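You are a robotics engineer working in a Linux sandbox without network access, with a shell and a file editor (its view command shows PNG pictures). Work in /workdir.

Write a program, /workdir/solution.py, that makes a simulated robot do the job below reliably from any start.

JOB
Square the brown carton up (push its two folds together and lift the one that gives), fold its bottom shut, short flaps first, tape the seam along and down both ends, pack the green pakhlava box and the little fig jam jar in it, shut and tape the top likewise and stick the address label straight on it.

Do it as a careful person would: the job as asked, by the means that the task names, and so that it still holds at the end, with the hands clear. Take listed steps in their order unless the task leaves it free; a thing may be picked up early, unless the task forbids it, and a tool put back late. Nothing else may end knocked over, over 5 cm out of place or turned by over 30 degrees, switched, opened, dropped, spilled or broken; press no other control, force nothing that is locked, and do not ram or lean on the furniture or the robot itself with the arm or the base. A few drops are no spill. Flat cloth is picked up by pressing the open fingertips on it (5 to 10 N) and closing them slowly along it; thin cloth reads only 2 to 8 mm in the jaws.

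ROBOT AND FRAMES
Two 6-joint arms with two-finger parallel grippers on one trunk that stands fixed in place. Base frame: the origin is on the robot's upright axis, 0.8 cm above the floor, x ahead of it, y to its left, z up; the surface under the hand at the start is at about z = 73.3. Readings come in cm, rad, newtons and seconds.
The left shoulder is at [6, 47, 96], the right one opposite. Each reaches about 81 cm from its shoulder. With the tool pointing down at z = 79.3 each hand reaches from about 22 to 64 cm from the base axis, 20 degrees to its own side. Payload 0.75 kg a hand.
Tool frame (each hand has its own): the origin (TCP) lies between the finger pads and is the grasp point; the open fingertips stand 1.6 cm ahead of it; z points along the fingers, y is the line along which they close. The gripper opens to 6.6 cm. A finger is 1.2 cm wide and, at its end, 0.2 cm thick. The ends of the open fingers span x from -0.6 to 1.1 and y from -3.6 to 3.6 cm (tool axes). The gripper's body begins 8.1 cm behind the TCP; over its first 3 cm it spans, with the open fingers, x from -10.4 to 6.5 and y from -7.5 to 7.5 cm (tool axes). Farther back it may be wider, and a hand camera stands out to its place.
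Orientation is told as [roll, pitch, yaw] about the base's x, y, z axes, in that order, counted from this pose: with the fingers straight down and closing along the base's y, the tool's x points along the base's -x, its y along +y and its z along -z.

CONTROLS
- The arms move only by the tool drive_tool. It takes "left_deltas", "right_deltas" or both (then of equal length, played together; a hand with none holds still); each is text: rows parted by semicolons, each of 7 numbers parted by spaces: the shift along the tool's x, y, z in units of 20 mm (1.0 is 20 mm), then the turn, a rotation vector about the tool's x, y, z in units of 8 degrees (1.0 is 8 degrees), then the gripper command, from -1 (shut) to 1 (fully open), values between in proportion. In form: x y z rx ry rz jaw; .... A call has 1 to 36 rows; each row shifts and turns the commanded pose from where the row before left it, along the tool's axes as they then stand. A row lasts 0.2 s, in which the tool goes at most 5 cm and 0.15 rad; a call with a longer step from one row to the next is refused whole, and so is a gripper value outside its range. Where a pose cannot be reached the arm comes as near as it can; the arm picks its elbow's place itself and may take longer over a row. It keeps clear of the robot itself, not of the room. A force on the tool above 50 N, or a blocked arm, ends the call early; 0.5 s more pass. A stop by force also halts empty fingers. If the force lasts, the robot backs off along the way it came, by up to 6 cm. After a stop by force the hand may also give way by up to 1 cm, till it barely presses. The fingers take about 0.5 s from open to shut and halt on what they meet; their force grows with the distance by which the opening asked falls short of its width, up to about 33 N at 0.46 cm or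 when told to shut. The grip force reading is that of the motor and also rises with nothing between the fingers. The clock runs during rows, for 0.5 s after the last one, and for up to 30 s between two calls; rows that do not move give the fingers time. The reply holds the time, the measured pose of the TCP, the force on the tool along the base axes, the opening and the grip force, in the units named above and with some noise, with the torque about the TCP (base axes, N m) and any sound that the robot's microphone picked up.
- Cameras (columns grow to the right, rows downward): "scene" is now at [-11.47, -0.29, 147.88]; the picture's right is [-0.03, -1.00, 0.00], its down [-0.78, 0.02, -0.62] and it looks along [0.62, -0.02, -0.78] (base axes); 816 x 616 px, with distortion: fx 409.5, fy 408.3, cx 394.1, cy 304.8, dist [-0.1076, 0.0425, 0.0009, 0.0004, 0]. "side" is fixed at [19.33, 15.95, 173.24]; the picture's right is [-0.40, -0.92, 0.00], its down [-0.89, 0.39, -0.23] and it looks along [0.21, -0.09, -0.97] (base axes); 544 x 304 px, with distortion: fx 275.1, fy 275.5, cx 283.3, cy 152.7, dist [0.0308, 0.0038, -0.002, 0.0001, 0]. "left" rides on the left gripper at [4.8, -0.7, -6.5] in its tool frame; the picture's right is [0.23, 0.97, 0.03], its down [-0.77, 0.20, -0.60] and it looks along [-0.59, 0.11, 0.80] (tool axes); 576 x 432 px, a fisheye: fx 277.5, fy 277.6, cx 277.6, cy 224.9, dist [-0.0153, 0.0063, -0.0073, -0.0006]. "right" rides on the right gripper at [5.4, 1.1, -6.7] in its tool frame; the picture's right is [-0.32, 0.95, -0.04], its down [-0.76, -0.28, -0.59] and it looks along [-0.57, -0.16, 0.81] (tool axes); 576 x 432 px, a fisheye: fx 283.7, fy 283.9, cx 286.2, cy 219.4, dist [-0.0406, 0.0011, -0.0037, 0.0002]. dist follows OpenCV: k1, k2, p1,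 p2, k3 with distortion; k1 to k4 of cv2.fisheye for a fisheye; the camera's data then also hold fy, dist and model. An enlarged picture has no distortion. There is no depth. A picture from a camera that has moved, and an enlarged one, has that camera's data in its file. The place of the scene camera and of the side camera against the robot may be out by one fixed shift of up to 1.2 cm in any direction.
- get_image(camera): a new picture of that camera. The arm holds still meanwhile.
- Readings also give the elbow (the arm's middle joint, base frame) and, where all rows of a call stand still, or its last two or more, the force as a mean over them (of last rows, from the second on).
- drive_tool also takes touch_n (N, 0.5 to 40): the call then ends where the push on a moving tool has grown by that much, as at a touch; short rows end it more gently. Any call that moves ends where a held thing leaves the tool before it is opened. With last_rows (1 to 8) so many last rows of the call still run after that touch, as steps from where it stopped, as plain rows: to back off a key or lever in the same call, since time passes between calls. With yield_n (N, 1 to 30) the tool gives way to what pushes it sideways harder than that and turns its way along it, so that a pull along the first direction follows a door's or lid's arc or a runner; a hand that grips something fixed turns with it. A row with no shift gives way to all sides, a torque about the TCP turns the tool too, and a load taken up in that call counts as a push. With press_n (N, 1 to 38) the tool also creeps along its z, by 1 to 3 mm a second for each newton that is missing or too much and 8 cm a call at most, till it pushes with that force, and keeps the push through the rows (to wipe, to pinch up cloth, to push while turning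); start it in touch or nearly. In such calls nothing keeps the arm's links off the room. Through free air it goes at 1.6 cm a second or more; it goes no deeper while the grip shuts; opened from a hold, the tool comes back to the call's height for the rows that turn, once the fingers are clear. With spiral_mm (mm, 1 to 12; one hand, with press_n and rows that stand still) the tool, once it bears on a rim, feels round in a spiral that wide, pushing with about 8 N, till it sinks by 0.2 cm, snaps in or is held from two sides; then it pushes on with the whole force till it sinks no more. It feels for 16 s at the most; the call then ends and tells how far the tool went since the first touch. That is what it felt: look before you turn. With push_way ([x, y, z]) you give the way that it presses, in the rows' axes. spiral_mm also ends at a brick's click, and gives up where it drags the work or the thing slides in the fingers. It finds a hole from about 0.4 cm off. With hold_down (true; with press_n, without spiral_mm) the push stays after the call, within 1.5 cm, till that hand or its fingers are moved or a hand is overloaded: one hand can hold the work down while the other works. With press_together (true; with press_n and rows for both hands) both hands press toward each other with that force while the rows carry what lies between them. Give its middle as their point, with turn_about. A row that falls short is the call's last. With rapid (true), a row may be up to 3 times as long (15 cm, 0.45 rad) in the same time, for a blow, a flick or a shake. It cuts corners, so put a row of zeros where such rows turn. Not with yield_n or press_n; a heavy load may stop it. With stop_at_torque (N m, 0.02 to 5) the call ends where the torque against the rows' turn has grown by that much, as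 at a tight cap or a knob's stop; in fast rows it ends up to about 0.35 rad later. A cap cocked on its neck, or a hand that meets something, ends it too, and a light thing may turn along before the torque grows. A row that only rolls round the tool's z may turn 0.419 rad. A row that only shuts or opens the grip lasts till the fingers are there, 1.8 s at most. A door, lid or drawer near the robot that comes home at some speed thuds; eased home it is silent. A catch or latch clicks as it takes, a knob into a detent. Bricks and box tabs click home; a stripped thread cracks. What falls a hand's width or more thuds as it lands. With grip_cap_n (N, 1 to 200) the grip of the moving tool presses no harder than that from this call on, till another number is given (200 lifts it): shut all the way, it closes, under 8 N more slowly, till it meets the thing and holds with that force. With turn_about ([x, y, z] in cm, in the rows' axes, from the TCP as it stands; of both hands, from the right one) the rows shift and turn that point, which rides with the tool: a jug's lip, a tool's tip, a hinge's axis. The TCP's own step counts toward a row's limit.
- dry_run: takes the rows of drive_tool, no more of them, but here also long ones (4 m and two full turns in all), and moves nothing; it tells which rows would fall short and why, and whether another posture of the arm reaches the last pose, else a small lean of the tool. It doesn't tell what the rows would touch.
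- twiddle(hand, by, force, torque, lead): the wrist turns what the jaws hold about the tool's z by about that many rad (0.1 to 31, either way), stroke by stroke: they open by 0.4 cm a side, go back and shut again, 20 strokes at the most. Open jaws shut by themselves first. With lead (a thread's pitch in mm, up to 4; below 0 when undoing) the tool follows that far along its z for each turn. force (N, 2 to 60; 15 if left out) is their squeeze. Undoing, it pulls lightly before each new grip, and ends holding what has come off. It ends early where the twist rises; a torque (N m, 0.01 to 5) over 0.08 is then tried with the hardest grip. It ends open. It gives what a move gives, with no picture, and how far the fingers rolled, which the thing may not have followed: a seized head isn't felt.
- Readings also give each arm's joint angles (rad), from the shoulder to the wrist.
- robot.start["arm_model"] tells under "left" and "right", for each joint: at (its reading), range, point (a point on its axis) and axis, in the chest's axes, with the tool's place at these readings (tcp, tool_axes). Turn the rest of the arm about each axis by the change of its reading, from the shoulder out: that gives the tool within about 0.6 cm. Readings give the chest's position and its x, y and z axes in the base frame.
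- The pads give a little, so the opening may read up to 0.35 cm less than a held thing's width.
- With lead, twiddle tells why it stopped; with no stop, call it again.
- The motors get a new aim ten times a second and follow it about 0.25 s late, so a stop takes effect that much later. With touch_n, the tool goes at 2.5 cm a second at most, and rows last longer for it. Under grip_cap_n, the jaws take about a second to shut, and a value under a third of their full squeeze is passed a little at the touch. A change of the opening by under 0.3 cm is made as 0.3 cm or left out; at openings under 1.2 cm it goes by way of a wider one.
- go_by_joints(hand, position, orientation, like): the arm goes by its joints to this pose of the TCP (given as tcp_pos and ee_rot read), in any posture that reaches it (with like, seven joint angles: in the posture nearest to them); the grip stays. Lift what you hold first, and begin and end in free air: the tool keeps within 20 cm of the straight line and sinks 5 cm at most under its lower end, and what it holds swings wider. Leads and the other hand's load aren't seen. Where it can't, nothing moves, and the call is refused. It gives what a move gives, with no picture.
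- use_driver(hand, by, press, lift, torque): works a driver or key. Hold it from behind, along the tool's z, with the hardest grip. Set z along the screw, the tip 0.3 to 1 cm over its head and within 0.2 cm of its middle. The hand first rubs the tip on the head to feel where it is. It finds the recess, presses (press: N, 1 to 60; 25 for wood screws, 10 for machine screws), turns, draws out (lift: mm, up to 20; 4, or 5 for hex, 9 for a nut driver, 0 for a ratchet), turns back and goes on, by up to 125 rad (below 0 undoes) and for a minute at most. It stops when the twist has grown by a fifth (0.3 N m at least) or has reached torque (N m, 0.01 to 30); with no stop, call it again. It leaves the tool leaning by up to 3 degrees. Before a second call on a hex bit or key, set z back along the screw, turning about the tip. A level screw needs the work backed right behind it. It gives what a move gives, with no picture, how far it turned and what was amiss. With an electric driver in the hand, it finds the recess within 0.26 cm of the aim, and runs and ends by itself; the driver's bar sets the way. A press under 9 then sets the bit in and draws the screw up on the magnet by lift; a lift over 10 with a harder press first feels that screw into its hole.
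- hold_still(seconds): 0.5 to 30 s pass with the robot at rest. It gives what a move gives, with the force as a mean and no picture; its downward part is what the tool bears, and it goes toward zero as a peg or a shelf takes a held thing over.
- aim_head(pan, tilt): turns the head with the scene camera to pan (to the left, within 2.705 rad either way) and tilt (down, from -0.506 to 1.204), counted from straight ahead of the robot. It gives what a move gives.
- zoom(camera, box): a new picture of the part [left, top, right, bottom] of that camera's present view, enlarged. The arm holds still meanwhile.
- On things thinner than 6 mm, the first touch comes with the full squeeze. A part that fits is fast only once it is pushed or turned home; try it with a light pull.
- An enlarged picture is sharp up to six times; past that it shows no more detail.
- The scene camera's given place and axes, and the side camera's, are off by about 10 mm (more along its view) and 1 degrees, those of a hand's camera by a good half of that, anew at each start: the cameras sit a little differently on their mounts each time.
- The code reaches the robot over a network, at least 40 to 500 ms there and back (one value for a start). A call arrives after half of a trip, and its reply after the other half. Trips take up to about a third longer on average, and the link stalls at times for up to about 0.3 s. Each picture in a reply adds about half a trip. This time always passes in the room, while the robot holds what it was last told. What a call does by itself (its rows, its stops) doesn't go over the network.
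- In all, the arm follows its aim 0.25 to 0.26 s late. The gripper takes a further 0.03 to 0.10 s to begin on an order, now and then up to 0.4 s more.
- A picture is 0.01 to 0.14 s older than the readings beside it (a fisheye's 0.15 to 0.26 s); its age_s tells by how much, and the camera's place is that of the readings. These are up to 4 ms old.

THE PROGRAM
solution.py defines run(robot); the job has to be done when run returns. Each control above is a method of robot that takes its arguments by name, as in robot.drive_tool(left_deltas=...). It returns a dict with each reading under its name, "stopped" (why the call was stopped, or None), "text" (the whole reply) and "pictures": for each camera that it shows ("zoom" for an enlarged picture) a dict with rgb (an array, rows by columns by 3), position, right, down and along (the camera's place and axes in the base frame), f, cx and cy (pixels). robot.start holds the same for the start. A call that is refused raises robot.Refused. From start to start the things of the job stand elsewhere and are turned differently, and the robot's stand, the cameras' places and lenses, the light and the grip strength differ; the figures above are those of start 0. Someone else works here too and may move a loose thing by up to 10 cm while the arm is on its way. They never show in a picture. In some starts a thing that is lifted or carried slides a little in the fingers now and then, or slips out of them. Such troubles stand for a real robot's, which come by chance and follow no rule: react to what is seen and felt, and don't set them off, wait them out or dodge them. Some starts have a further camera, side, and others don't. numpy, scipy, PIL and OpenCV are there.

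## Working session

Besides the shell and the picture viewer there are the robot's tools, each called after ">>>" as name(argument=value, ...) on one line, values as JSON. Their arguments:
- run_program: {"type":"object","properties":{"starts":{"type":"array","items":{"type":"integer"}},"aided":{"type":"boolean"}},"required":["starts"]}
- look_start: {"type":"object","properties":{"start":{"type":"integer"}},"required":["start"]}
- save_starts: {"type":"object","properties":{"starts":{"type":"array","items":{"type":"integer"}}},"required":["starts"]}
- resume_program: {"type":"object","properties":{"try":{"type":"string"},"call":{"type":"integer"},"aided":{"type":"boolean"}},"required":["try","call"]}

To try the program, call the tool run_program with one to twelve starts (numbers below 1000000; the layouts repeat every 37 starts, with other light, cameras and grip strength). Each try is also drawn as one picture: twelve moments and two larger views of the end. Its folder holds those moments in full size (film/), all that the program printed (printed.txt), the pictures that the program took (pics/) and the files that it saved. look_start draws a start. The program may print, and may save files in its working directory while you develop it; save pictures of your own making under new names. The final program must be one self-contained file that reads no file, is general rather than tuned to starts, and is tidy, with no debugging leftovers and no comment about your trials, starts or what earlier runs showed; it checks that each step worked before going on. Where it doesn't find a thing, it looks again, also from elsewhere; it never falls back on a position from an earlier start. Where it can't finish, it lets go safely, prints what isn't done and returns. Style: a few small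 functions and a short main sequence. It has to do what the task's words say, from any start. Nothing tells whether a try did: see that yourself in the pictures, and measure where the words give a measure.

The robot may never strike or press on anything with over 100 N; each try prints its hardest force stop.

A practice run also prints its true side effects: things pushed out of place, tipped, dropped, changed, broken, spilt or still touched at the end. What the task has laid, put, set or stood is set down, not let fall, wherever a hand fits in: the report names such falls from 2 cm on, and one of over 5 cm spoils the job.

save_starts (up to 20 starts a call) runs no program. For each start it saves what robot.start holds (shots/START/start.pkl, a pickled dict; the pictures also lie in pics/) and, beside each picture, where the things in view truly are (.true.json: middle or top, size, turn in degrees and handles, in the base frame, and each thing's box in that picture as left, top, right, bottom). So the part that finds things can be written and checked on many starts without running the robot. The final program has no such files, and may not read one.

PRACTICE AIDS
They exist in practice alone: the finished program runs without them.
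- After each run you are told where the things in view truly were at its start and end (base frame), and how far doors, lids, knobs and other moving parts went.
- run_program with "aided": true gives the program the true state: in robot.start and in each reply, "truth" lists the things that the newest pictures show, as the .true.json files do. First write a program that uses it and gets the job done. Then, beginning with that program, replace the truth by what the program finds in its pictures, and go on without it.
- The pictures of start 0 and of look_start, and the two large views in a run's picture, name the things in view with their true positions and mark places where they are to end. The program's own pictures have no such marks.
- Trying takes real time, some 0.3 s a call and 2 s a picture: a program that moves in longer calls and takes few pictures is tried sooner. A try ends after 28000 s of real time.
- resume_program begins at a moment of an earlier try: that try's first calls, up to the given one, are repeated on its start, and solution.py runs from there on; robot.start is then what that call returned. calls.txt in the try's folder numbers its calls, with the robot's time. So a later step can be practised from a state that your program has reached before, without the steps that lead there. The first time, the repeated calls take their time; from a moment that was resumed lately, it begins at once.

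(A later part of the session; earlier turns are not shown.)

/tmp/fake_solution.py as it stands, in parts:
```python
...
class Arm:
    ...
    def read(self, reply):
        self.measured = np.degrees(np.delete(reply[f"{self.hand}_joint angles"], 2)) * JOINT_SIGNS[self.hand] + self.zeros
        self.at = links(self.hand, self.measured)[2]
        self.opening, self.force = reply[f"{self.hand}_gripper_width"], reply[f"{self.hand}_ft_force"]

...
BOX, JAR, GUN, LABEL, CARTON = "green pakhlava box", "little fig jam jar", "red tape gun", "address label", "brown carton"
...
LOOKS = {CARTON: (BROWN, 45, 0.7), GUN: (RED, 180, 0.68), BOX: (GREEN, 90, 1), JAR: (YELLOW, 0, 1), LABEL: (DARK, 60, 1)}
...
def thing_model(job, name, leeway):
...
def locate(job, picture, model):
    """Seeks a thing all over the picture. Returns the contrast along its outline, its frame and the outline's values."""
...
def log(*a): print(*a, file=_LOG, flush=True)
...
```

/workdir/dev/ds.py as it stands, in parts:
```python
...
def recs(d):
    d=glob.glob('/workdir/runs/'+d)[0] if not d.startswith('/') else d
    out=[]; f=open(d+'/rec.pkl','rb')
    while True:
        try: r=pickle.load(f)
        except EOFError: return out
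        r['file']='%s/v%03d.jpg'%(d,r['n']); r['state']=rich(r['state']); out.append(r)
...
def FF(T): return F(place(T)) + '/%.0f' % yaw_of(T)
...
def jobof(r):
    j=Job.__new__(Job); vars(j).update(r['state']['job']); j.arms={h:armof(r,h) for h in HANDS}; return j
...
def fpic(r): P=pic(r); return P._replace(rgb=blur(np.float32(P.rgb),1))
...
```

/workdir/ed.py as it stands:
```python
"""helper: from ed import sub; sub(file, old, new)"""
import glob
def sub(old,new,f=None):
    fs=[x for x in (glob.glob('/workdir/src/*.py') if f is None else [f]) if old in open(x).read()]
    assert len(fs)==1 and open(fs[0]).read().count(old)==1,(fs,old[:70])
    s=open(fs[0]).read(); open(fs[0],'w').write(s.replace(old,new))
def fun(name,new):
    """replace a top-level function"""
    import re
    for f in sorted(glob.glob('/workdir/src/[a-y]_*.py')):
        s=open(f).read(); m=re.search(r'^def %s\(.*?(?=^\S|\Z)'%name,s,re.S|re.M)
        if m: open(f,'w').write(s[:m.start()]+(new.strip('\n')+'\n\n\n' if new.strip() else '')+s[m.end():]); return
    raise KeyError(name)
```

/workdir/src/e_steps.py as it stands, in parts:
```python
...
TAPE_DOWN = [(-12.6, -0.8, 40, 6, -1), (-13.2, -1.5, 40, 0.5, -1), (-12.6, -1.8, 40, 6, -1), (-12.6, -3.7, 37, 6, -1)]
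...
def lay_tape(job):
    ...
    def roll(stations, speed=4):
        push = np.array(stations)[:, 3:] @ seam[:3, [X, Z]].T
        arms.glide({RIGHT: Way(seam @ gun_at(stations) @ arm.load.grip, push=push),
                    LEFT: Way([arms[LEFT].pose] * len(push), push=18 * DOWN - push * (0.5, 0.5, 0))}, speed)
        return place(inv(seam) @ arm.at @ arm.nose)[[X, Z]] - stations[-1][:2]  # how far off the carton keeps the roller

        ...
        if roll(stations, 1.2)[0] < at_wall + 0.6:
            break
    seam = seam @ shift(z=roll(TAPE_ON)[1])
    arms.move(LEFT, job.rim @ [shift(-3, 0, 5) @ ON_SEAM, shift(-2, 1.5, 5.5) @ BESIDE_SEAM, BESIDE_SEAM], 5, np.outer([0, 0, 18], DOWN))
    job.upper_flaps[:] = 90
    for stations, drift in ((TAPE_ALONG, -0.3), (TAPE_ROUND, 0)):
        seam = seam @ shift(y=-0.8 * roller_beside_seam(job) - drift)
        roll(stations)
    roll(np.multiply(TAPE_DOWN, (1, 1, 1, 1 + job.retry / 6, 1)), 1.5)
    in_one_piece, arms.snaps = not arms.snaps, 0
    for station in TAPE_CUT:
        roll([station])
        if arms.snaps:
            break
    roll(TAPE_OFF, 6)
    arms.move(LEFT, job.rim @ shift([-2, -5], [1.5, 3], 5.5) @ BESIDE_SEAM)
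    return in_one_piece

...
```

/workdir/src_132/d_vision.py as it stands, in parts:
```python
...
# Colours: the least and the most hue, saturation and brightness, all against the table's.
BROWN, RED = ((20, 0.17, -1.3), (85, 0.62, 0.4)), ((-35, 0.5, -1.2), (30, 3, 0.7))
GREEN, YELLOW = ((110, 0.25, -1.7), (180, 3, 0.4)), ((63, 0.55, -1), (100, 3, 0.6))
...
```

```bash
cd /workdir && sed -n 1,110p src/e_steps.py
```

```text
# ------------------------------------------------------------------ where the hands go, in the things' own frames
# k is 1 for the left hand or the far side and -1 for the right hand or the near side.

DOWN = np.array([0, 0, -1])
AJAR = 3.5
ASLANT = 36  # the most that the flat carton may lie turned from crosswise when it is opened
POISED = 95  # the lean of the end walls at which a push from above just holds them against their spring
SHOWN_POSES = [(20, 11, 106, 120, 5, 20), (18, 7, 112, 95, 45, 10), (25, 5, 107, 40, 0, 70), (31, 8, 93, 20, 0, 25),
               (41, 14, 89, 90, 30, 15), (39, 7, 89, 100, 50, 45), (32, 6, 89, 105, 55, 20), (27, 11, 91, 145, 65, 25)]
GUN_GRIP = aim(-3.2, -1.8, 1, 0, 75, 180)
TO_GUN = GUN_GRIP @ shift(z=[-9, 0])
LABEL_SEAT, LABEL_PINCH = spot(0, 2.4, CARD, -90), spot(-2.2, -4.4, 0, 60)  # the pinch's x points to the far corner
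LABEL_LAYING = LABEL_SEAT @ LABEL_PINCH @ shift([4, 2.5, 0.8, 0], 0, [9, 4.5, 1.8, 0.4]) @ spin(Y, [-18, -14, -6, 0]) @ inv(LABEL_PINCH)
SEATS = {BOX: shift(-3.5, 0, 2 * CARD), JAR: shift(7, 0, 2 * CARD)}


def inward(k, x, y, z, dip):
    return aim(x, y, z, 90 - 90 * k, dip)


def padded_tip(k, x, y, z, dip):
    """The lower fingertip of an open hand, which meets the work with its pad and so does not slip."""
    return aim(x, y, z, 90 - 90 * k, dip, -90 * k) @ shift(y=-k * AJAR / 2)


def above(poses, height):
    """The poses, led by one that much over the first."""
    poses = np.reshape(poses, (-1, 4, 4))
    return np.concatenate([shift(z=height) @ poses[:1], poses])


def pair(frame, poses_of, jaw=None):
    return {hand: Way(frame @ poses_of(k), jaw) for hand, k in SIDES.items()}


def at_fold(k, x, z, dip=None):
    """The left hand meets its fold with the upper corner of its fingertips, the right one with a pad."""
    dip = 66 + 4 * k if dip is None else dip
    return aim(x, 0, z, 0, dip) @ shift(0.5) if k > 0 else padded_tip(k, x, 0, z, dip)


def on_tube(k, angle):
    """A hand on top of the lying carton, whose end walls lean at that angle."""
    return inward(k, SHORT * cos(angle) - 7 * k + 0.3, 0, SHORT * sin(angle) + 1.1, 47)


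def at_end_wall(k, yaw, turned, gap=0):
    """Shut fingertips on an end wall; only a nearly level hand touches it with its pads."""
    return aim(-k * (END + gap), 0, 0, 90 - 90 * k - np.clip(yaw + 77, -17, 17), 11, k * (45 - turned))


def at_short_flap(k, angle):
    return padded_tip(k, k * (6 * sin(angle) - END), -1.5 * k, 6 * cos(angle) - 0.2, 52)


def at_long_flap(k, angle):
    return inward(k, -5.5 - k / 2, k * (SIDE + 0.2 - 5.8 * sin(angle)), 0.6 + 5.8 * cos(angle), 50)


def inside_long_flap(k, angle):
    return inward(k, -4.5, k * (SHORT / 2 - 0.2 - 5.8 * sin(angle)), 5.8 * cos(angle), 54)


def pinching_long_flap(k, angle, back=0):
    return shift(0, k * SHORT / 2) @ spin(X, k * np.asarray(angle)) @ aim(-7.8, k * CARD / 2, 4.8, 0, 22) @ shift(z=-np.asarray(back))


def on_short_flaps(y):
    """The way of the open right hand down to where it has a finger on each short flap."""
    return shift([-0.5, -5.8, -5.8], y, [11.5, 4.8, -1]) @ spin(X, 11) @ aim(0, 0, 0, 180, 67, 90) @ shift(y=-3.6)


ON_SEAM, BESIDE_SEAM = aim(-7, 0, 0.6, 0, 44), aim(-6.5, 5.2, 0.6, -42, 40, -65) @ shift(y=2.5)
# The roller's way, from the rim: x, z, the gun's forward lean, and the push along x and z.
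TAPE_START = [(17, 2, -15, 0, 0), (14.8, -4.1, -32, 0, 0), (12.6, -4.1, -32, -4, 0)]
TAPE_UP = [(12.6, -4.1, -32, -7, 0)] * 2 + [(12.6, -1.2, -32, -7, 0)]
TAPE_OVER = [(12.6, -0.2, -32, -6.5, 0), (12.2, 1, -30, -5, -1), (11, 1.1, -28, -4.5, -6)]
TAPE_HOPS = [[(10.8, z, -27, -4, -1), (10.5, 1.3, -26, -3.5, -8)] for z in (1.6, 2.4, 3.2)]  # to free the roller from the flaps' edges
TAPE_ON = [(4, 1.3, -15, -2, -8)]
TAPE_ALONG = [(3, 1.3, -13, -2, -8), (-7.5, 1.3, 25, -2, -8)]
TAPE_ROUND = [(-9.5, 1.3, 27, -1.5, -8), (-11, 0.5, 30, -1.5, -5), (-14.2, 0, 35, -1, -2.5), (-14, -0.7, 38, 0, 0), (-12.6, -0.7, 40, 4.5, -1)]
TAPE_DOWN = [(-12.6, -0.8, 40, 6, -1), (-13.2, -1.5, 40, 0.5, -1), (-12.6, -1.8, 40, 6, -1), (-12.6, -3.7, 37, 6, -1)]
TAPE_CUT = [(-12.6, -3.8, 14, 5, 0), (-12.6, -3.8, 6, 6, 0), (-12.6, -3.8, -2, 7, 0), (-22, -2, -15, 0, 0), (-25, 0, -28, 0, 0)]
TAPE_OFF = [(-15.5, -3, 0, 0, 0), (-15.5, 6, -20, 0, 0), (0, 8, -10, 0, 0)]


def gun_at(stations):
    x, z, lean = np.transpose(stations)[:3]
    return shift(x, 0, z) @ spin(X, 90) @ spin(Z, lean - 60) @ inv(ROLLER)


def on_label(x, y, height):
    return shift(*place(LABEL_SEAT)) @ aim(x, y, np.add(height, 0.2), 130, 65)


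def item_grip(name, size):
    return aim(0.3, 0, size[Z] - 1.7, 0, 87) if name == BOX else aim(0.5, 0, size[Z] - 1.7, 0, 63)


# ------------------------------------------------------------------ choosing among places


def room(hand, frames, poses, blocks=(), jaw=0):
    """For each frame, the least reach or clearance that the hand has to spare at the poses in it."""
    poses = frames[:, None] @ poses
    reach = postures(hand, poses)[1].max(0)
    return (np.minimum(reach, clearance(balls_at(poses, hand_balls(jaw)), blocks)) if blocks else reach).min(1)


def roomiest(*rooms):
```

```bash
cd /workdir && cat src/b_arms.py; cat dev/rl.py
```

```text
# ------------------------------------------------------------------ moving the arms

Way = namedtuple("Way", "poses jaw push", defaults=(None, 0))  # jaw: opening; push: force in base axes
Load = namedtuple("Load", "name thing grip mass balls nose", defaults=[np.eye(4)])  # grip, nose: in the thing's frame
NO_LOAD = Load(None, None, np.eye(4), 0, np.empty((0, 4)))
ROW_TIME, ROWS_PER_CALL, WIDE_OPEN = 0.2, 36, 6.6


class Arm:
    """One arm: what it was last told, and how to tell it more."""

    def __init__(self, hand, reply):
        self.hand, self.load = hand, NO_LOAD
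        self.zeros = np.zeros(6)  # what the joints' readings are out by
        self.read(reply)
        self.jaw = self.opening
        self.start_anew()

    def read(self, reply):
        self.measured = np.degrees(np.delete(reply[f"{self.hand}_joint angles"], 2)) * JOINT_SIGNS[self.hand] + self.zeros
        self.at = links(self.hand, self.measured)[2]
        self.opening, self.force = reply[f"{self.hand}_gripper_width"], reply[f"{self.hand}_ft_force"]

    @property
    def nose(self):
        """Where the hand, or what it holds, meets the work; in the hand's frame."""
        return inv(self.load.grip) @ self.load.nose

    @property
    def lost_load(self):
        return self.load.mass and self.opening < 1

    def tcp(self, joints):
        """The pose that the robot reads at these joint angles."""
        return links(self.hand, joints - self.zeros)[2] @ TIPS_TO_TCP

    def start_anew(self, lead=0):
        self.pose, self.joints, self.lead, self.sent = self.at, self.measured, lead, self.tcp(self.measured + lead)
        self.push, self.trend, self.adrift = np.zeros(3), np.zeros(6), True

    def balls(self, joints, jaw):
        _, wrist, tips = links(self.hand, joints)
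        forearm = np.array([(0, 0, -depth, 4) for depth in range(5, 31, 5)])
        return np.concatenate([balls_at(tips, hand_balls(jaw)), balls_at(wrist, forearm),
                               balls_at(tips @ inv(self.load.grip), self.load.balls)], -2)

    def follow(self, pose, before):
        """Joint angles within a stride of those before. Where these can't give the pose, the hand leans about its nose."""
        lowest = LOWEST + np.array([0, 0, 20, 0, 0, 0]) * self.load.mass  # a loaded arm should not stretch
        weights, joints = np.array([1, 1, 1, 0.07, 0.07, 0.07]), np.clip(before, lowest, HIGHEST)
        bounds = np.clip([joints - STRIDE, joints + STRIDE], lowest, HIGHEST)
        for _ in range(3):
            now, slopes = jacobian(self.hand, joints, self.nose)
            terms = np.vstack([slopes * weights[:, None], 0.003 * np.eye(6)])
            wanted = np.concatenate([difference(pose @ self.nose, now) * weights, 0.003 * (before - joints)])
            joints = joints + lsq_linear(terms, wanted, bounds - joints, "bvls").x
        return joints

    def row(self, joints, jaw, push):
        """The row that leads to these joint angles, allowing for sag, friction and the wanted push."""
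        self.trend, before = np.clip(self.trend + (joints - self.joints) / 0.17, -1, 1), self.joints + self.lead
        self.joints, self.jaw, self.push = joints, jaw, push
        self.pose, slopes = links(self.hand, joints)[2], jacobian(self.hand, joints, self.nose)[1]
        weight = weight_torques(self.hand, joints, self.load.mass)
        lead = weight * SAG + self.trend * (FRICTION + abs(weight) * LOAD_FRICTION)
        lead += np.degrees(push @ slopes[:3]) / 100 / STIFFNESS
        self.lead = lead + past_straight_wrist(before - self.zeros, joints + lead - self.zeros)
        step = difference(inv(self.sent) @ self.tcp(joints + self.lead), np.eye(4))
        step = np.round(step / max(1, norm(step[:3]) / 4.9, norm(step[3:]) / 8.5), 3)
        self.sent = self.sent @ moved(np.eye(4), step)
        return " ".join(f"{value:.6f}" for value in (*step[:3] / 2, *step[3:] / 8, np.clip(2 * jaw / WIDE_OPEN - 1, -1, 1)))

    def posture_for(self, poses):
        """Joint angles for the first of the poses from which the others are followed best."""
        between = [moved(a, part * difference(b, a)) for a, b in zip(poses, poses[1:]) for part in np.arange(0, 1, 0.2)]
        both, room = postures(self.hand, np.array([*between, poses[-1]]))
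        turning = abs(np.diff(both, axis=1)).sum((1, 2)) + abs(both[:, 0] - self.joints).sum(1) / 2
        joints = both[np.argmin(turning + abs(both[:, 0, [3, 5]]).sum(1) - 400 * np.minimum(room, 0).mean(1)), 0]
        for _ in range(3):
            joints = self.follow(poses[0], joints)
        return joints

    def route(self, goal, jaw, blocks, other):
        """A path of joint angles to the goal, straight or by one waypoint, clear of blocks and the other arm."""
        spread = np.linspace(0, 1, 300)[:, None] ** 0.5 * [25, 25, 25, 50, 40, 50]
        vias = (self.joints + goal) / 2 + np.random.default_rng(0).normal(size=spread.shape) * spread
        best = None
        for batch in np.split(np.clip(vias, LOWEST, HIGHEST), [1, 60, 120, 180, 240]):
            paths = np.concatenate([np.linspace(self.joints, batch, 16)[:-1], np.linspace(batch, goal, 16)])
            balls = self.balls(paths, jaw)
            gaps = np.minimum(clearance(balls, blocks), gap_between(balls, other))
            gone, left = (norm(balls - balls[end], axis=-1).max(-1) for end in (0, -1))
            wanted = np.minimum(3, np.minimum(gaps[0] + gone / 8, gaps[-1] + left / 8) - 0.5)
            lack = np.maximum(wanted - gaps, 0).max(0)
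            costs = 300 * lack + norm(np.diff(balls, axis=0), axis=-1).max(-1).sum(0)
            pick = costs.argmin()
            if best is None or costs[pick] < best[0]:
                best = costs[pick], lack[pick], paths[:, pick]
            if best[1] < 0.1:
                break
        if best[1] > 2:
            raise Trouble(f"the {self.hand} arm finds no free way")
        return best[2]

    def paced(self, path):
        """The path at one set of joint angles for each row."""
        poses = links(self.hand, path)[2]
        steps = difference(poses[1:], poses[:-1])
        rows = np.max([abs(np.diff(path, axis=0)).max(1) / STRIDE, norm(steps[:, :3], axis=1) / 4,
                       norm(steps[:, 3:], axis=1) / 7.5], 0) * (1.4 if self.load.name else 1)
        clock = np.cumsum([0, *rows])
        ticks = np.linspace(0, clock[-1], int(clock[-1]) + 2)[1:]
        return np.column_stack([np.interp(ticks, clock, joint) for joint in path.T])


def gap_between(balls, others):
    a, b = balls[..., :, None, :], others[..., None, :, :]
    return (norm(a[..., :3] - b[..., :3], axis=-1) - a[..., 3] - b[..., 3]).min((-1, -2))


def padded(values, length):
    return [values[min(i, len(values) - 1)] for i in range(length)]


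class Arms(dict):
    """Both arms, by hand."""

    def __init__(self, robot):
        super().__init__({hand: Arm(hand, robot.start) for hand in HANDS})
        self.robot, self.snaps = robot, 0  # snaps: how often that sound was heard

    def call(self, control, **arguments):
        try:
            reply = getattr(self.robot, control)(**arguments)
        except self.robot.Refused:
            for arm in self.values():
                arm.start_anew(arm.lead)
            raise
        self.snaps += "snap" in reply["text"]
        halted = reply["stopped"] or "out of reach" in reply["text"]
        for arm in self.values():
            arm.read(reply)
            if halted:
                arm.start_anew(0 if reply["stopped"] else arm.lead)
        if halted:
            raise Trouble(reply["stopped"]) if reply["stopped"] else OutOfReach("a pose was out of reach")
        if any(arm.lost_load for arm in self.values()):
            raise Trouble("something slipped out of the fingers")

    def play(self, tracks, **options):
        length = max(map(len, tracks.values()))
        for first in range(0, length, ROWS_PER_CALL):
            rows = {f"{hand}_deltas": ";".join(self[hand].row(*state) for state in padded(track, length)[first:][:ROWS_PER_CALL])
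                    for hand, track in tracks.items()}
            self.call("drive_tool", **rows, **options)

    def spaced(self, ways, speed):
        """For each row along the ways, each hand's pose, opening and push."""
        stops = {}
        for hand, way in ways.items():
            arm, poses = self[hand], np.reshape(way.poses, (-1, 4, 4))
            jaws = np.broadcast_to(arm.jaw if way.jaw is None else way.jaw, len(poses))
            stops[hand] = [(arm.pose, arm.jaw, arm.push), *zip(poses, jaws, np.broadcast_to(way.push, (len(poses), 3)))]
        length = max(map(len, stops.values()))
        for i in range(length - 1):
            legs = {hand: padded(stops[hand], length)[i:i + 2] for hand in ways}
            steps = {hand: difference(end[0], begin[0]) for hand, (begin, end) in legs.items()}
            seconds = max(max(norm(step[:3]) / speed, norm(step[3:]) / min(5 * speed, 34)) for step in steps.values())
            for part in np.linspace(0, 1, int(seconds / ROW_TIME) + 2)[1:]:
                yield {hand: (moved(begin[0], part * steps[hand]), *(a + part * (b - a) for a, b in zip(begin[1:], end[1:])))
                       for hand, (begin, end) in legs.items()}

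    def glide(self, ways, speed=8):
        """Moves the hands in step and in straight lines through the poses of their ways."""
        joints = {hand: self[hand].follow(self[hand].pose, self[hand].measured) for hand in ways}
        tracks = {hand: [] for hand in ways}
        for goals in self.spaced(ways, speed):
            for _ in range(20):
                before = dict(joints)
                for hand, (pose, jaw, push) in goals.items():
                    joints[hand] = self[hand].follow(pose, before[hand])
                    tracks[hand].append((joints[hand], jaw, push))
                if all(abs(joints[hand] - before[hand]).max() < STRIDE - 0.01 for hand in ways):
                    break
            for hand in ways:
                if norm(place((links(hand, joints[hand])[2] - goals[hand][0]) @ self[hand].nose)) > 1:
                    raise OutOfReach(f"the work is out of the {hand} hand's reach")
        self.play(tracks)

    def move(self, hand, poses, jaw=None, push=0, speed=8):
        self.glide({hand: Way(poses, jaw, push)}, speed)

    def insist(self, ways):
        """Goes pose by pose against a resistance, each time aiming farther by what was missing."""
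        leads = {hand: place(self[hand].pose - self[hand].at) for hand in ways}
        for i in range(max(len(way.poses) for way in ways.values())):
            goals = {hand: way.poses[min(i, len(way.poses) - 1)] for hand, way in ways.items()}
            self.glide({hand: Way(shift(*leads[hand]) @ goals[hand]) for hand in ways}, speed=5)
            for hand in ways:
                if place(self[hand].at - self[hand].pose)[Z] > 2.1:
                    raise Trouble(f"something jams under the {hand} hand")
                lead = leads[hand] + place(goals[hand] - self[hand].at)
                leads[hand] = lead / max(1, norm(lead) / 4)

    def travel(self, ways, blocks):
        """Takes the hands through free air to the first poses of their ways."""
        standing = {hand: arm.balls(arm.joints, arm.jaw) for hand, arm in self.items()}
        tracks = {}
        for hand, way in ways.items():
            arm, other = self[hand], RIGHT if hand == LEFT else LEFT
            jaw = arm.jaw if way.jaw is None else way.jaw
            goal = arm.posture_for(np.reshape(way.poses, (-1, 4, 4)))
            path = arm.paced(arm.route(goal, max(jaw, arm.jaw), blocks, standing[other]))
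            tracks[hand] = [(joints, width, np.zeros(3)) for joints, width in zip(path, np.linspace(arm.jaw, jaw, len(path) + 1)[1:])]
            standing[hand] = arm.balls(goal, jaw)
        length = max(map(len, tracks.values()))
        sweeps = [self[hand].balls(np.array([state[0] for state in padded(track, length)]), WIDE_OPEN) for hand, track in tracks.items()]
        together = len(sweeps) == 1 or gap_between(*sweeps).min() > 2
        for group in [tracks] if together else [dict([item]) for item in tracks.items()]:
            self.sweep(group)
        for hand in ways:
            if self[hand].adrift or abs(self[hand].measured - self[hand].joints).max() > 60 or norm(place(self[hand].pose - self[hand].at)) > 1:
                self.settle(self[hand])

    def sweep(self, tracks):
        """Plays tracks through free air. Rows may fail where a wrist is straight; that place is passed by the joints."""
        try:
            self.play(tracks)
        except OutOfReach:
            hand, track = max(tracks.items(), key=lambda item: len(item[1]))
            reached = norm(difference(links(hand, np.array([state[0] for state in track]))[2], self[hand].at), axis=1).argmin()
            tracks = {hand: track[reached + 2:] or track[-1:] for hand, track in tracks.items()}
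            for hand, track in tracks.items():
                self[hand].row(*track[0])
                self.settle(self[hand])
            self.play(tracks)

    def settle(self, arm):
        """In free air: gives the robot the arm's pose and posture outright, for the rows to count from."""
        arm.sent, arm.adrift = arm.tcp(arm.joints), False
        angles = Rotation.from_matrix((arm.sent @ spin(Y, 180))[:3, :3]).as_euler("xyz")
        self.call("go_by_joints", hand=arm.hand, position=place(arm.sent).tolist(), orientation=angles.tolist(),
                  like=np.insert(np.radians(arm.joints) * JOINT_SIGNS[arm.hand], 2, 0).tolist())
        arm.lead = 0
        self.move(arm.hand, arm.pose)

    def grip(self, hand, jaw, force=200):
        """Opens or shuts the fingers and returns the opening that they come to."""
        arm = self[hand]
        self.play({hand: [(arm.joints, jaw, arm.push)] * 3}, grip_cap_n=force)
        return arm.opening

    def wait(self, seconds):
        self.call("hold_still", seconds=seconds)


import glob,re,sys
for pat in sys.argv[1:]:
  for f in sorted(glob.glob('/workdir/runs/%s/log.txt'%pat)):
    rows=[]
    for l in open(f):
        if l.startswith('STEP'): st=l.split()[1]
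        if 'gun: grip' in l: dip=l.split('dip')[1].split()[0]; rows=[]
        if ' roll:' in l: m=re.search(r' r e=\S+ r(\d+) F=(\S+) w(\S+)',l); w=m.group(3)+('*' if 'snap' in l else ''); Fz=m.group(2)
        if l.startswith('    roller'): rows.append((l.split()[1],w,Fz))
        if 'set_down' in l and len(rows)>6:
            print(f.split('/')[-2].replace('start',''),st[0],dip,' | '.join('%s %s'%r[:2] for r in rows[:6]),*[r[1] for r in rows[6:]]); rows=[]
```

```bash
cd /workdir && cat > dev/td.py <<'E'
import glob,re,sys
out=[]
for pat in sys.argv[1:]:
  for f in sorted(glob.glob('/workdir/runs/%s/log.txt'%pat)):
    rows=[]; L=open(f).read().split('\n')
    for i,l in enumerate(L):
        if l.startswith('STEP'): st=l.split()[1]
        if 'gun: grip' in l: dip=int(l.split('dip')[1].split()[0]); rows=[]
        if ' roll:' in l: m=re.search(r' r e=(\S+) r(\d+) F=(\S+) w(\S+)',l); w=m.group(4)+'r'*l.count('rip')+('*' if 'snap' in l else ''); Fz=m.group(3)
        if l.startswith('    roller'): rows.append((l.split()[1],w,Fz))
        if 'set_down' in l and len(rows)>6:
            k=[j for j,r in enumerate(rows) if float(r[0].split(',')[0])<-10.5][0]
            bad=[x for x in L[i:i+22] if x.startswith('RETRY')]
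            if dip<int(56): out.append((f.split('/')[-2].replace('start',''),st[0],dip,' | '.join('%s %s'%r[:2] for r in rows[k-1:k+3]),bad and bad[0][10:40] or ''))
            rows=[]
for o in out: print(*o)
E
python3 dev/td.py '123*' '125*' '128*' '133*'
```

```text
123_134 b 19 1.2,-0.3,0.6 0.0 | -10.8,-0.0,-0.3 0.0 | -11.9,0.3,-0.6 0.0 | -10.8,-0.1,-2.6 0.0 tape gun did not come to lie i
123_149 b 49 -9.1,-0.4,0.3 2.2rrrr | -12.8,-1.1,-0.9 2.2rr | -12.8,-1.4,-3.9 2.2rr | -12.5,-1.5,-4.2 2.2 
123_156 b 40 -9.2,-0.0,0.2 2.2rrrr | -12.7,0.1,-0.7 2.2rr | -12.9,-0.2,-1.3 2.2 | -12.7,0.6,-0.8 2.2 tape does not run down both en
123_156 b 39 -9.0,-0.2,0.4 2.2rrrr | -13.0,0.0,-0.9 2.2rr | -12.6,-0.4,-3.7 2.2rr | -11.5,-0.1,-3.7 2.3* 
123_156 t 40 -8.9,-0.2,0.4 2.2rrrr | -12.8,-0.2,-0.4 2.2rr | -13.0,-0.4,-1.2 2.2 | -12.6,0.2,-0.7 2.2 tape does not run down both en
123_160 t 42 -9.0,-0.4,0.6 2.2rrrr | -12.9,-0.8,-0.8 2.2rr | -12.8,-1.3,-3.7 2.2rr | -12.4,-1.1,-3.9 2.2 
123_167 b 41 -9.7,-0.4,0.2 2.3rrrr | -13.1,-0.1,-0.4 2.2rr | -12.8,-0.5,-3.4 2.2rr | -12.0,-0.1,-3.4 2.3* 
123_167 t 40 -9.7,-0.4,0.4 2.3rrrr | -12.8,-0.4,0.0 2.2rr | -13.2,-0.5,-1.0 2.2 | -11.5,-0.3,-2.9 2.3r* 
123_21 t 38 -8.9,0.5,-0.2 2.3rrrr | -12.0,0.5,-1.2 2.2rr | -11.9,0.2,-4.1 2.2rr | -11.1,0.5,-4.3 2.2* 
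125_156 t 40 -9.3,0.3,0.4 2.2rrrr | -12.6,-0.0,-0.5 2.2rr | -12.2,-0.5,-3.5 2.2rr | -11.4,-0.1,-3.5 2.2* 
125_167 b 41 -9.8,0.3,-0.1 2.4rrrr | -13.4,0.3,-0.4 2.2r* | -12.9,-0.0,-3.4 2.3rr | -11.9,0.2,-3.6 2.3* tape does not cover the seam
125_167 b 41 -9.4,0.2,-0.1 2.4rrrr | -12.9,-0.0,-0.8 2.2rr | -12.6,-0.4,-3.4 2.2rr | -11.7,0.1,-3.7 2.3* 
125_167 t 41 -9.6,0.1,0.2 2.4rrrr | -13.0,-0.6,-0.4 2.2rr | -12.6,-0.9,-3.5 2.3r | -11.7,-0.9,-3.6 2.3r* 
125_79 t 52 -9.5,0.0,0.7 2.2rrrr | -12.8,-0.4,-0.5 2.2rr | -12.6,-0.9,-3.1 2.2r | -12.4,-0.9,-3.1 2.2rr 
125_84 b 40 -9.0,0.3,0.0 2.3rrrr | -12.9,-0.0,-1.1 2.2rr | -12.5,-0.3,-3.9 2.2r | -11.7,0.1,-3.7 2.3* 
125_84 t 39 -8.9,0.1,0.6 2.2rrrr | -12.6,-0.4,-0.3 2.2rr | -12.3,-0.7,-3.4 2.2r | -11.4,-0.3,-3.3 2.2* 
128_29 b 41 -9.9,-0.1,0.2 2.3rrrr | -13.0,-0.2,-0.3 2.2rr | -12.3,-0.5,-3.2 2.3r | -11.4,-0.0,-3.5 2.4* tape does not cover the seam
128_29 b 39 -9.7,0.2,0.1 2.3rrrr | -12.6,0.1,-0.6 2.2rr | -12.2,-0.5,-3.4 2.3rr | -11.2,0.1,-3.7 2.4 
128_29 t 40 -9.5,0.2,0.2 2.3rrrr | -12.4,0.0,-0.3 2.2rr | -11.9,-0.2,-3.2 2.3r | -11.4,-0.3,-3.5 2.3r* 
133_65 b 52 -9.4,0.4,-0.2 2.3rrrr | -12.1,0.2,-1.1 2.2rr | -12.0,-0.1,-3.8 2.2r | -11.6,-0.4,-3.9 2.3r 
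133_67 b 40 -9.3,-0.0,0.4 2.3rrr | -13.2,-0.3,-0.4 2.2rr | -12.8,-0.6,-1.3 2.2 | -12.7,-0.3,-0.7 2.2 tape does not run down both en
133_67 b 38 -9.0,0.5,0.3 2.2rrrr | -13.0,-0.3,-0.5 2.2rr | -11.9,-0.7,-3.3 2.2rr | -11.9,-0.4,-3.6 2.2 
133_67 t 41 -9.5,-0.2,0.5 2.2rrrr | -13.0,-0.4,0.0 2.2rr | -13.5,-0.6,-1.0 2.2 | -13.1,-0.0,-0.4 2.2 tape does not run down both en
133_67 t 53 -9.1,0.4,0.2 2.3rrrr | -12.1,0.1,-1.0 2.2rr | -11.9,-0.4,-3.4 2.2rr | -11.6,-0.5,-3.8 2.2 
133_69 b 46 -9.5,1.0,-0.3 2.3rrr | -12.1,1.6,-0.7 2.2r* | -11.6,1.3,-3.6 2.2rr | -10.8,1.4,-3.9 2.3* tape does not cover the seam
133_69 b 37 -9.2,0.9,-0.0 2.3rrrr | -11.7,1.6,-1.0 2.2rr | -11.3,1.1,-4.0 2.2rr | -10.9,1.4,-4.0 2.2* 
133_69 t 37 -9.0,0.3,0.3 2.3rrrr | -12.0,0.4,-0.8 2.2rr | -11.7,-0.0,-3.6 2.2rr | -10.9,0.6,-3.4 2.3r* 
133_71 b 39 -9.5,0.4,-0.2 2.3rrr | -12.9,-0.2,-0.6 2.2rr | -13.6,-0.4,-1.9 2.2 | -13.2,0.2,-1.0 2.2 tape does not run down both en
133_71 b 41 -9.2,0.1,0.0 2.3rrrr | -12.9,-0.3,-0.7 2.2rr | -11.7,-0.3,-3.7 2.3rr | -11.3,-0.1,-3.5 2.4* 
133_71 t 41 -9.2,0.1,0.2 2.3rrrr | -12.3,-0.1,-0.4 2.2rr | -12.2,-0.5,-3.5 2.2r | -11.6,-0.6,-3.6 2.3* 
```

```bash
cd /workdir && tail -8 runs/133_start67/log.txt | cut -c1-200; cat runs/133_start67/printed.txt | tail -5; ls runs/133_start67 | grep -v -e '^v' -e '^at_'; du -sh runs/133_start67 runs/133_start105; df -h /workdir | tail -1; cat > /tmp/e.py <<'E'
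from ed import *
sub("((-35, 0.5, -1.2), (30, 3, 0.7))","((-35, 0.5, -1.2), (37, 3, 0.7))")
sub("""    roll(np.multiply(TAPE_DOWN, (1, 1, 1, 1 + job.retry / 6, 1)), 1.5)
""","""    for firmness in (1, 1.2, 1.4):
        if roll(np.multiply(TAPE_DOWN, (1, 1, 1, firmness + job.retry / 8, 1)), 1.5)[1] < 1.2:
            break
""")
E
PYTHONPATH=. python3 /tmp/e.py; grep -n "firmness\|37, 3" src/*.py
```

```text
  . 670 travel:409 r e=0.3,0.1,-0.0 r0 F=2,-1,4 w6.4
  TAPE -10 0.20 4,-13,-50 True
  TAPE 10 0.21 3,-15,-53 True
  TAPE -11 0.24 18,13,12 True
  TAPE -11 0.25 21,16,17 True
  TAPE 11 0.19 5,-10,-28 True
  TAPE 11 0.18 5,-9,-23 True
STEP label 671 t=2002
log.txt
pics
printed.txt
rec.pkl
solution.py
173M	runs/133_start67
142M	runs/133_start105
/dev/vda        252G   21G   61G  26% /
src/d_vision.py:5:BROWN, RED = ((20, 0.17, -1.3), (85, 0.62, 0.4)), ((-35, 0.5, -1.2), (37, 3, 0.7))
src/e_steps.py:634:    for firmness in (1, 1.2, 1.4):
src/e_steps.py:635:        if roll(np.multiply(TAPE_DOWN, (1, 1, 1, firmness + job.retry / 8, 1)), 1.5)[1] < 1.2:
```

```bash
cd /workdir && cat > /tmp/g4.py <<'E'
import sys; sys.path.insert(0,'dev')
import ds
from ds import *
for s in ('96','149','89','41','58','67'):
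    for d in sorted(glob.glob('/workdir/runs/*_start'+s))[::-1]:
        try: R=[r for r in recs(d) if r['kind']==GUN and 'result' in r and r['cam']=='scene']
        except Exception: continue
        if R and R[0]['step']=='survey': break
    for r in R[:2]:
        P=fpic(r)._replace(frame=r['frame']); j=jobof(r); out=[]
        for top in (30,37,40):
            ds.LOOKS[GUN]=(((-35,.5,-1.2),(top,3,.7)),180,.68)
            q,f,v=locate(j,P,thing_model(j,GUN,0)); t=r['truth'].get(GUN)
            out.append('%d: q%.2f %s'%(top,q,FF(f)))
        print(d.split('/')[-1],r['n'],*out,sep=' | ')
E
python3 /tmp/g4.py
```

```text
125_start96 | 39 | 30: q1.23 48.9,-39.9,74.0/74 | 37: q1.23 48.9,-39.9,74.0/74 | 40: q1.23 48.9,-39.9,74.0/74
125_start96 | 56 | 30: q1.23 48.7,-39.8,74.2/74 | 37: q1.23 48.7,-39.7,74.2/74 | 40: q1.23 48.7,-39.7,74.2/74
123_start149 | 39 | 30: q1.19 55.5,-44.7,74.0/-25 | 37: q1.21 55.5,-44.7,74.0/-25 | 40: q1.20 55.5,-44.7,74.0/-25
123_start149 | 57 | 30: q1.21 55.9,-44.9,73.6/-24 | 37: q1.21 55.8,-44.9,73.6/-24 | 40: q1.20 55.8,-44.9,73.6/-24
125_start89 | 39 | 30: q1.22 52.1,-43.2,74.0/47 | 37: q1.23 52.1,-43.2,74.0/47 | 40: q1.22 52.1,-43.2,74.0/47
125_start89 | 59 | 30: q1.23 52.8,-43.8,73.1/47 | 37: q1.26 52.8,-43.8,73.1/47 | 40: q1.26 52.8,-43.8,73.1/47
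092_start41 | 39 | 30: q1.19 54.7,-45.5,74.0/22 | 37: q1.20 54.6,-45.5,74.0/22 | 40: q1.21 54.6,-45.5,74.0/22
092_start41 | 53 | 30: q1.24 55.2,-46.0,73.4/23 | 37: q1.24 55.2,-45.9,73.4/23 | 40: q1.24 55.2,-45.9,73.4/23
112_start58 | 39 | 30: q0.96 54.4,-54.3,74.0/1 | 37: q1.03 54.4,-54.3,74.0/1 | 40: q1.05 54.4,-54.3,74.0/1
112_start58 | 52 | 30: q0.97 54.4,-54.3,74.0/1 | 37: q1.04 54.4,-54.3,74.0/1 | 40: q1.07 54.4,-54.3,74.0/1
133_start67 | 42 | 30: q0.62 54.7,-49.1,74.0/61 | 37: q1.15 54.7,-49.1,74.0/61 | 40: q1.17 54.7,-49.0,74.0/61
133_start67 | 44 | 30: q0.68 54.7,-49.1,74.0/61 | 37: q0.79 54.8,-49.0,74.0/61 | 40: q0.84 54.8,-49.0,74.0/61
```

```bash
cd /workdir && sed -i 's/(37, 3, 0.7))/(39, 3, 0.7))/' src/d_vision.py && python3 build.py from=133_start71:btape until=t2
```

```text
resume 133_start71 call 166
```

>>> resume_program(try="133_start71", call=166, aided=true)

```text
start 71: the program ran to its end; ended at 676 s after 93 calls; force stops 0; side effects: none; picture: runs/134_start71/film.png
truly, at the start (base frame, cm): brown carton middle [35.5, -7.9, 74.4], turned -97.0 degrees; green pakhlava box middle [35.0, 26.2, 75.8], turned 33.0 degrees; brown carton inside top [31.0, -7.4, 82.1], turned -97.0 degrees; little fig jam jar middle [33.4, 16.2, 76.9], turned -70.0 degrees; address label middle [51.8, 18.0, 81.8], turned -90.0 degrees; brown carton left wall middle [35.9, -4.4, 75.1], turned to 2.0 degrees (shut 90.0, open 0.0); brown carton left bottom flap middle [27.4, -3.4, 75.1], turned to 0.0 degrees (shut 90.0, open 0.0); brown carton front bottom flap middle [26.6, -6.9, 74.4], turned to 0.0 degrees (shut 90.0, open 0.0); brown carton left top flap middle [44.3, -5.4, 75.1], turned to 0.0 degrees (shut 90.0, open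 0.0); brown carton back wall middle [33.8, -22.8, 75.3], turned to 178.0 degrees (shut 90.0, open 0.0); brown carton front top flap middle [44.3, -8.9, 74.4], turned to 0.0 degrees (shut 90.0, open 0.0); brown carton back bottom flap middle [24.9, -21.8, 75.3], turned to 0.0 degrees (shut 90.0, open 0.0); brown carton back top flap middle [42.6, -23.8, 75.3], turned to 0.0 degrees (shut 90.0, open 0.0); label feeder middle [54.4, 18.0, 78.0], turned -90.0 degrees
truly, at the end (base frame, cm): brown carton middle [33.1, -16.1, 86.9], turned -54.0 degrees; green pakhlava box middle [35.0, 26.2, 75.8], turned 33.0 degrees; brown carton inside top [39.2, -11.6, 91.4], turned -54.0 degrees; little fig jam jar middle [33.4, 16.2, 76.9], turned -70.0 degrees; address label middle [51.8, 18.0, 81.8], turned -90.0 degrees; brown carton right wall middle [45.9, -20.6, 86.9], turned to 90.1 degrees (shut 90.0, open 0.0); brown carton right bottom flap middle [43.6, -17.5, 91.6], turned to 90.0 degrees (shut 90.0, open 0.0); brown carton right top flap middle [45.8, -20.6, 78.4], turned to 0.0 degrees (shut 90.0, open 0.0); brown carton front bottom flap middle [36.1, -13.9, 91.9], turned to 90.3 degrees (shut 90.0, open 0.0); brown carton back bottom flap middle [42.3, -9.3, 91.9], turned to 90.3 degrees (shut 90.0, open 0.0); brown carton back wall middle [45.4, -7.0, 86.9], turned to 89.9 degrees (shut 90.0, open 0.0); brown carton front top flap middle [33.1, -16.1, 78.0], turned to 1.1 degrees (shut 90.0, open 0.0); red tape gun middle [40.6, -50.8, 77.1], turned 9.0 degrees; brown carton left bottom flap middle [34.9, -5.6, 91.6], turned to 90.0 degrees (shut 90.0, open 0.0); brown carton back top flap middle [45.4, -7.0, 78.0], turned to -0.8 degrees (shut 90.0, open 0.0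); brown carton left wall middle [32.6, -2.6, 86.9], turned to 90.1 degrees (shut 90.0, open 0.0)
truly, parts that move: brown carton left wall turns from 90 (shut) to 0 (open) degrees: 2 at the start, 2 to 135 on the way, 90.1 at the end; brown carton left bottom flap turns from 90 (shut) to 0 (open) degrees: 0 at the start, 0 to 116.2 on the way, 90 at the end; brown carton front bottom flap turns from 90 (shut) to 0 (open) degrees: 0 at the start, -1.5 to 90.3 on the way, 90.3 at the end; brown carton left top flap turns from 90 (shut) to 0 (open) degrees: 0 at the start, 0 to 0 on the way, 0 at the end; brown carton back wall turns from 90 (shut) to 0 (open) degrees: 178 at the start, 45 to 178 on the way, 89.9 at the end; brown carton front top flap turns from 90 (shut) to 0 (open) degrees: 0 at the start, -0.8 to 2.2 on the way, 1.1 at the end; brown carton back bottom flap turns from 90 (shut) to 0 (open) degrees: 0 at the start, -1.2 to 90.3 on the way, 90.3 at the end; brown carton back top flap turns from 90 (shut) to 0 (open) degrees: 0 at the start, -1.7 to 1.2 on the way, -0.8 at the end
```

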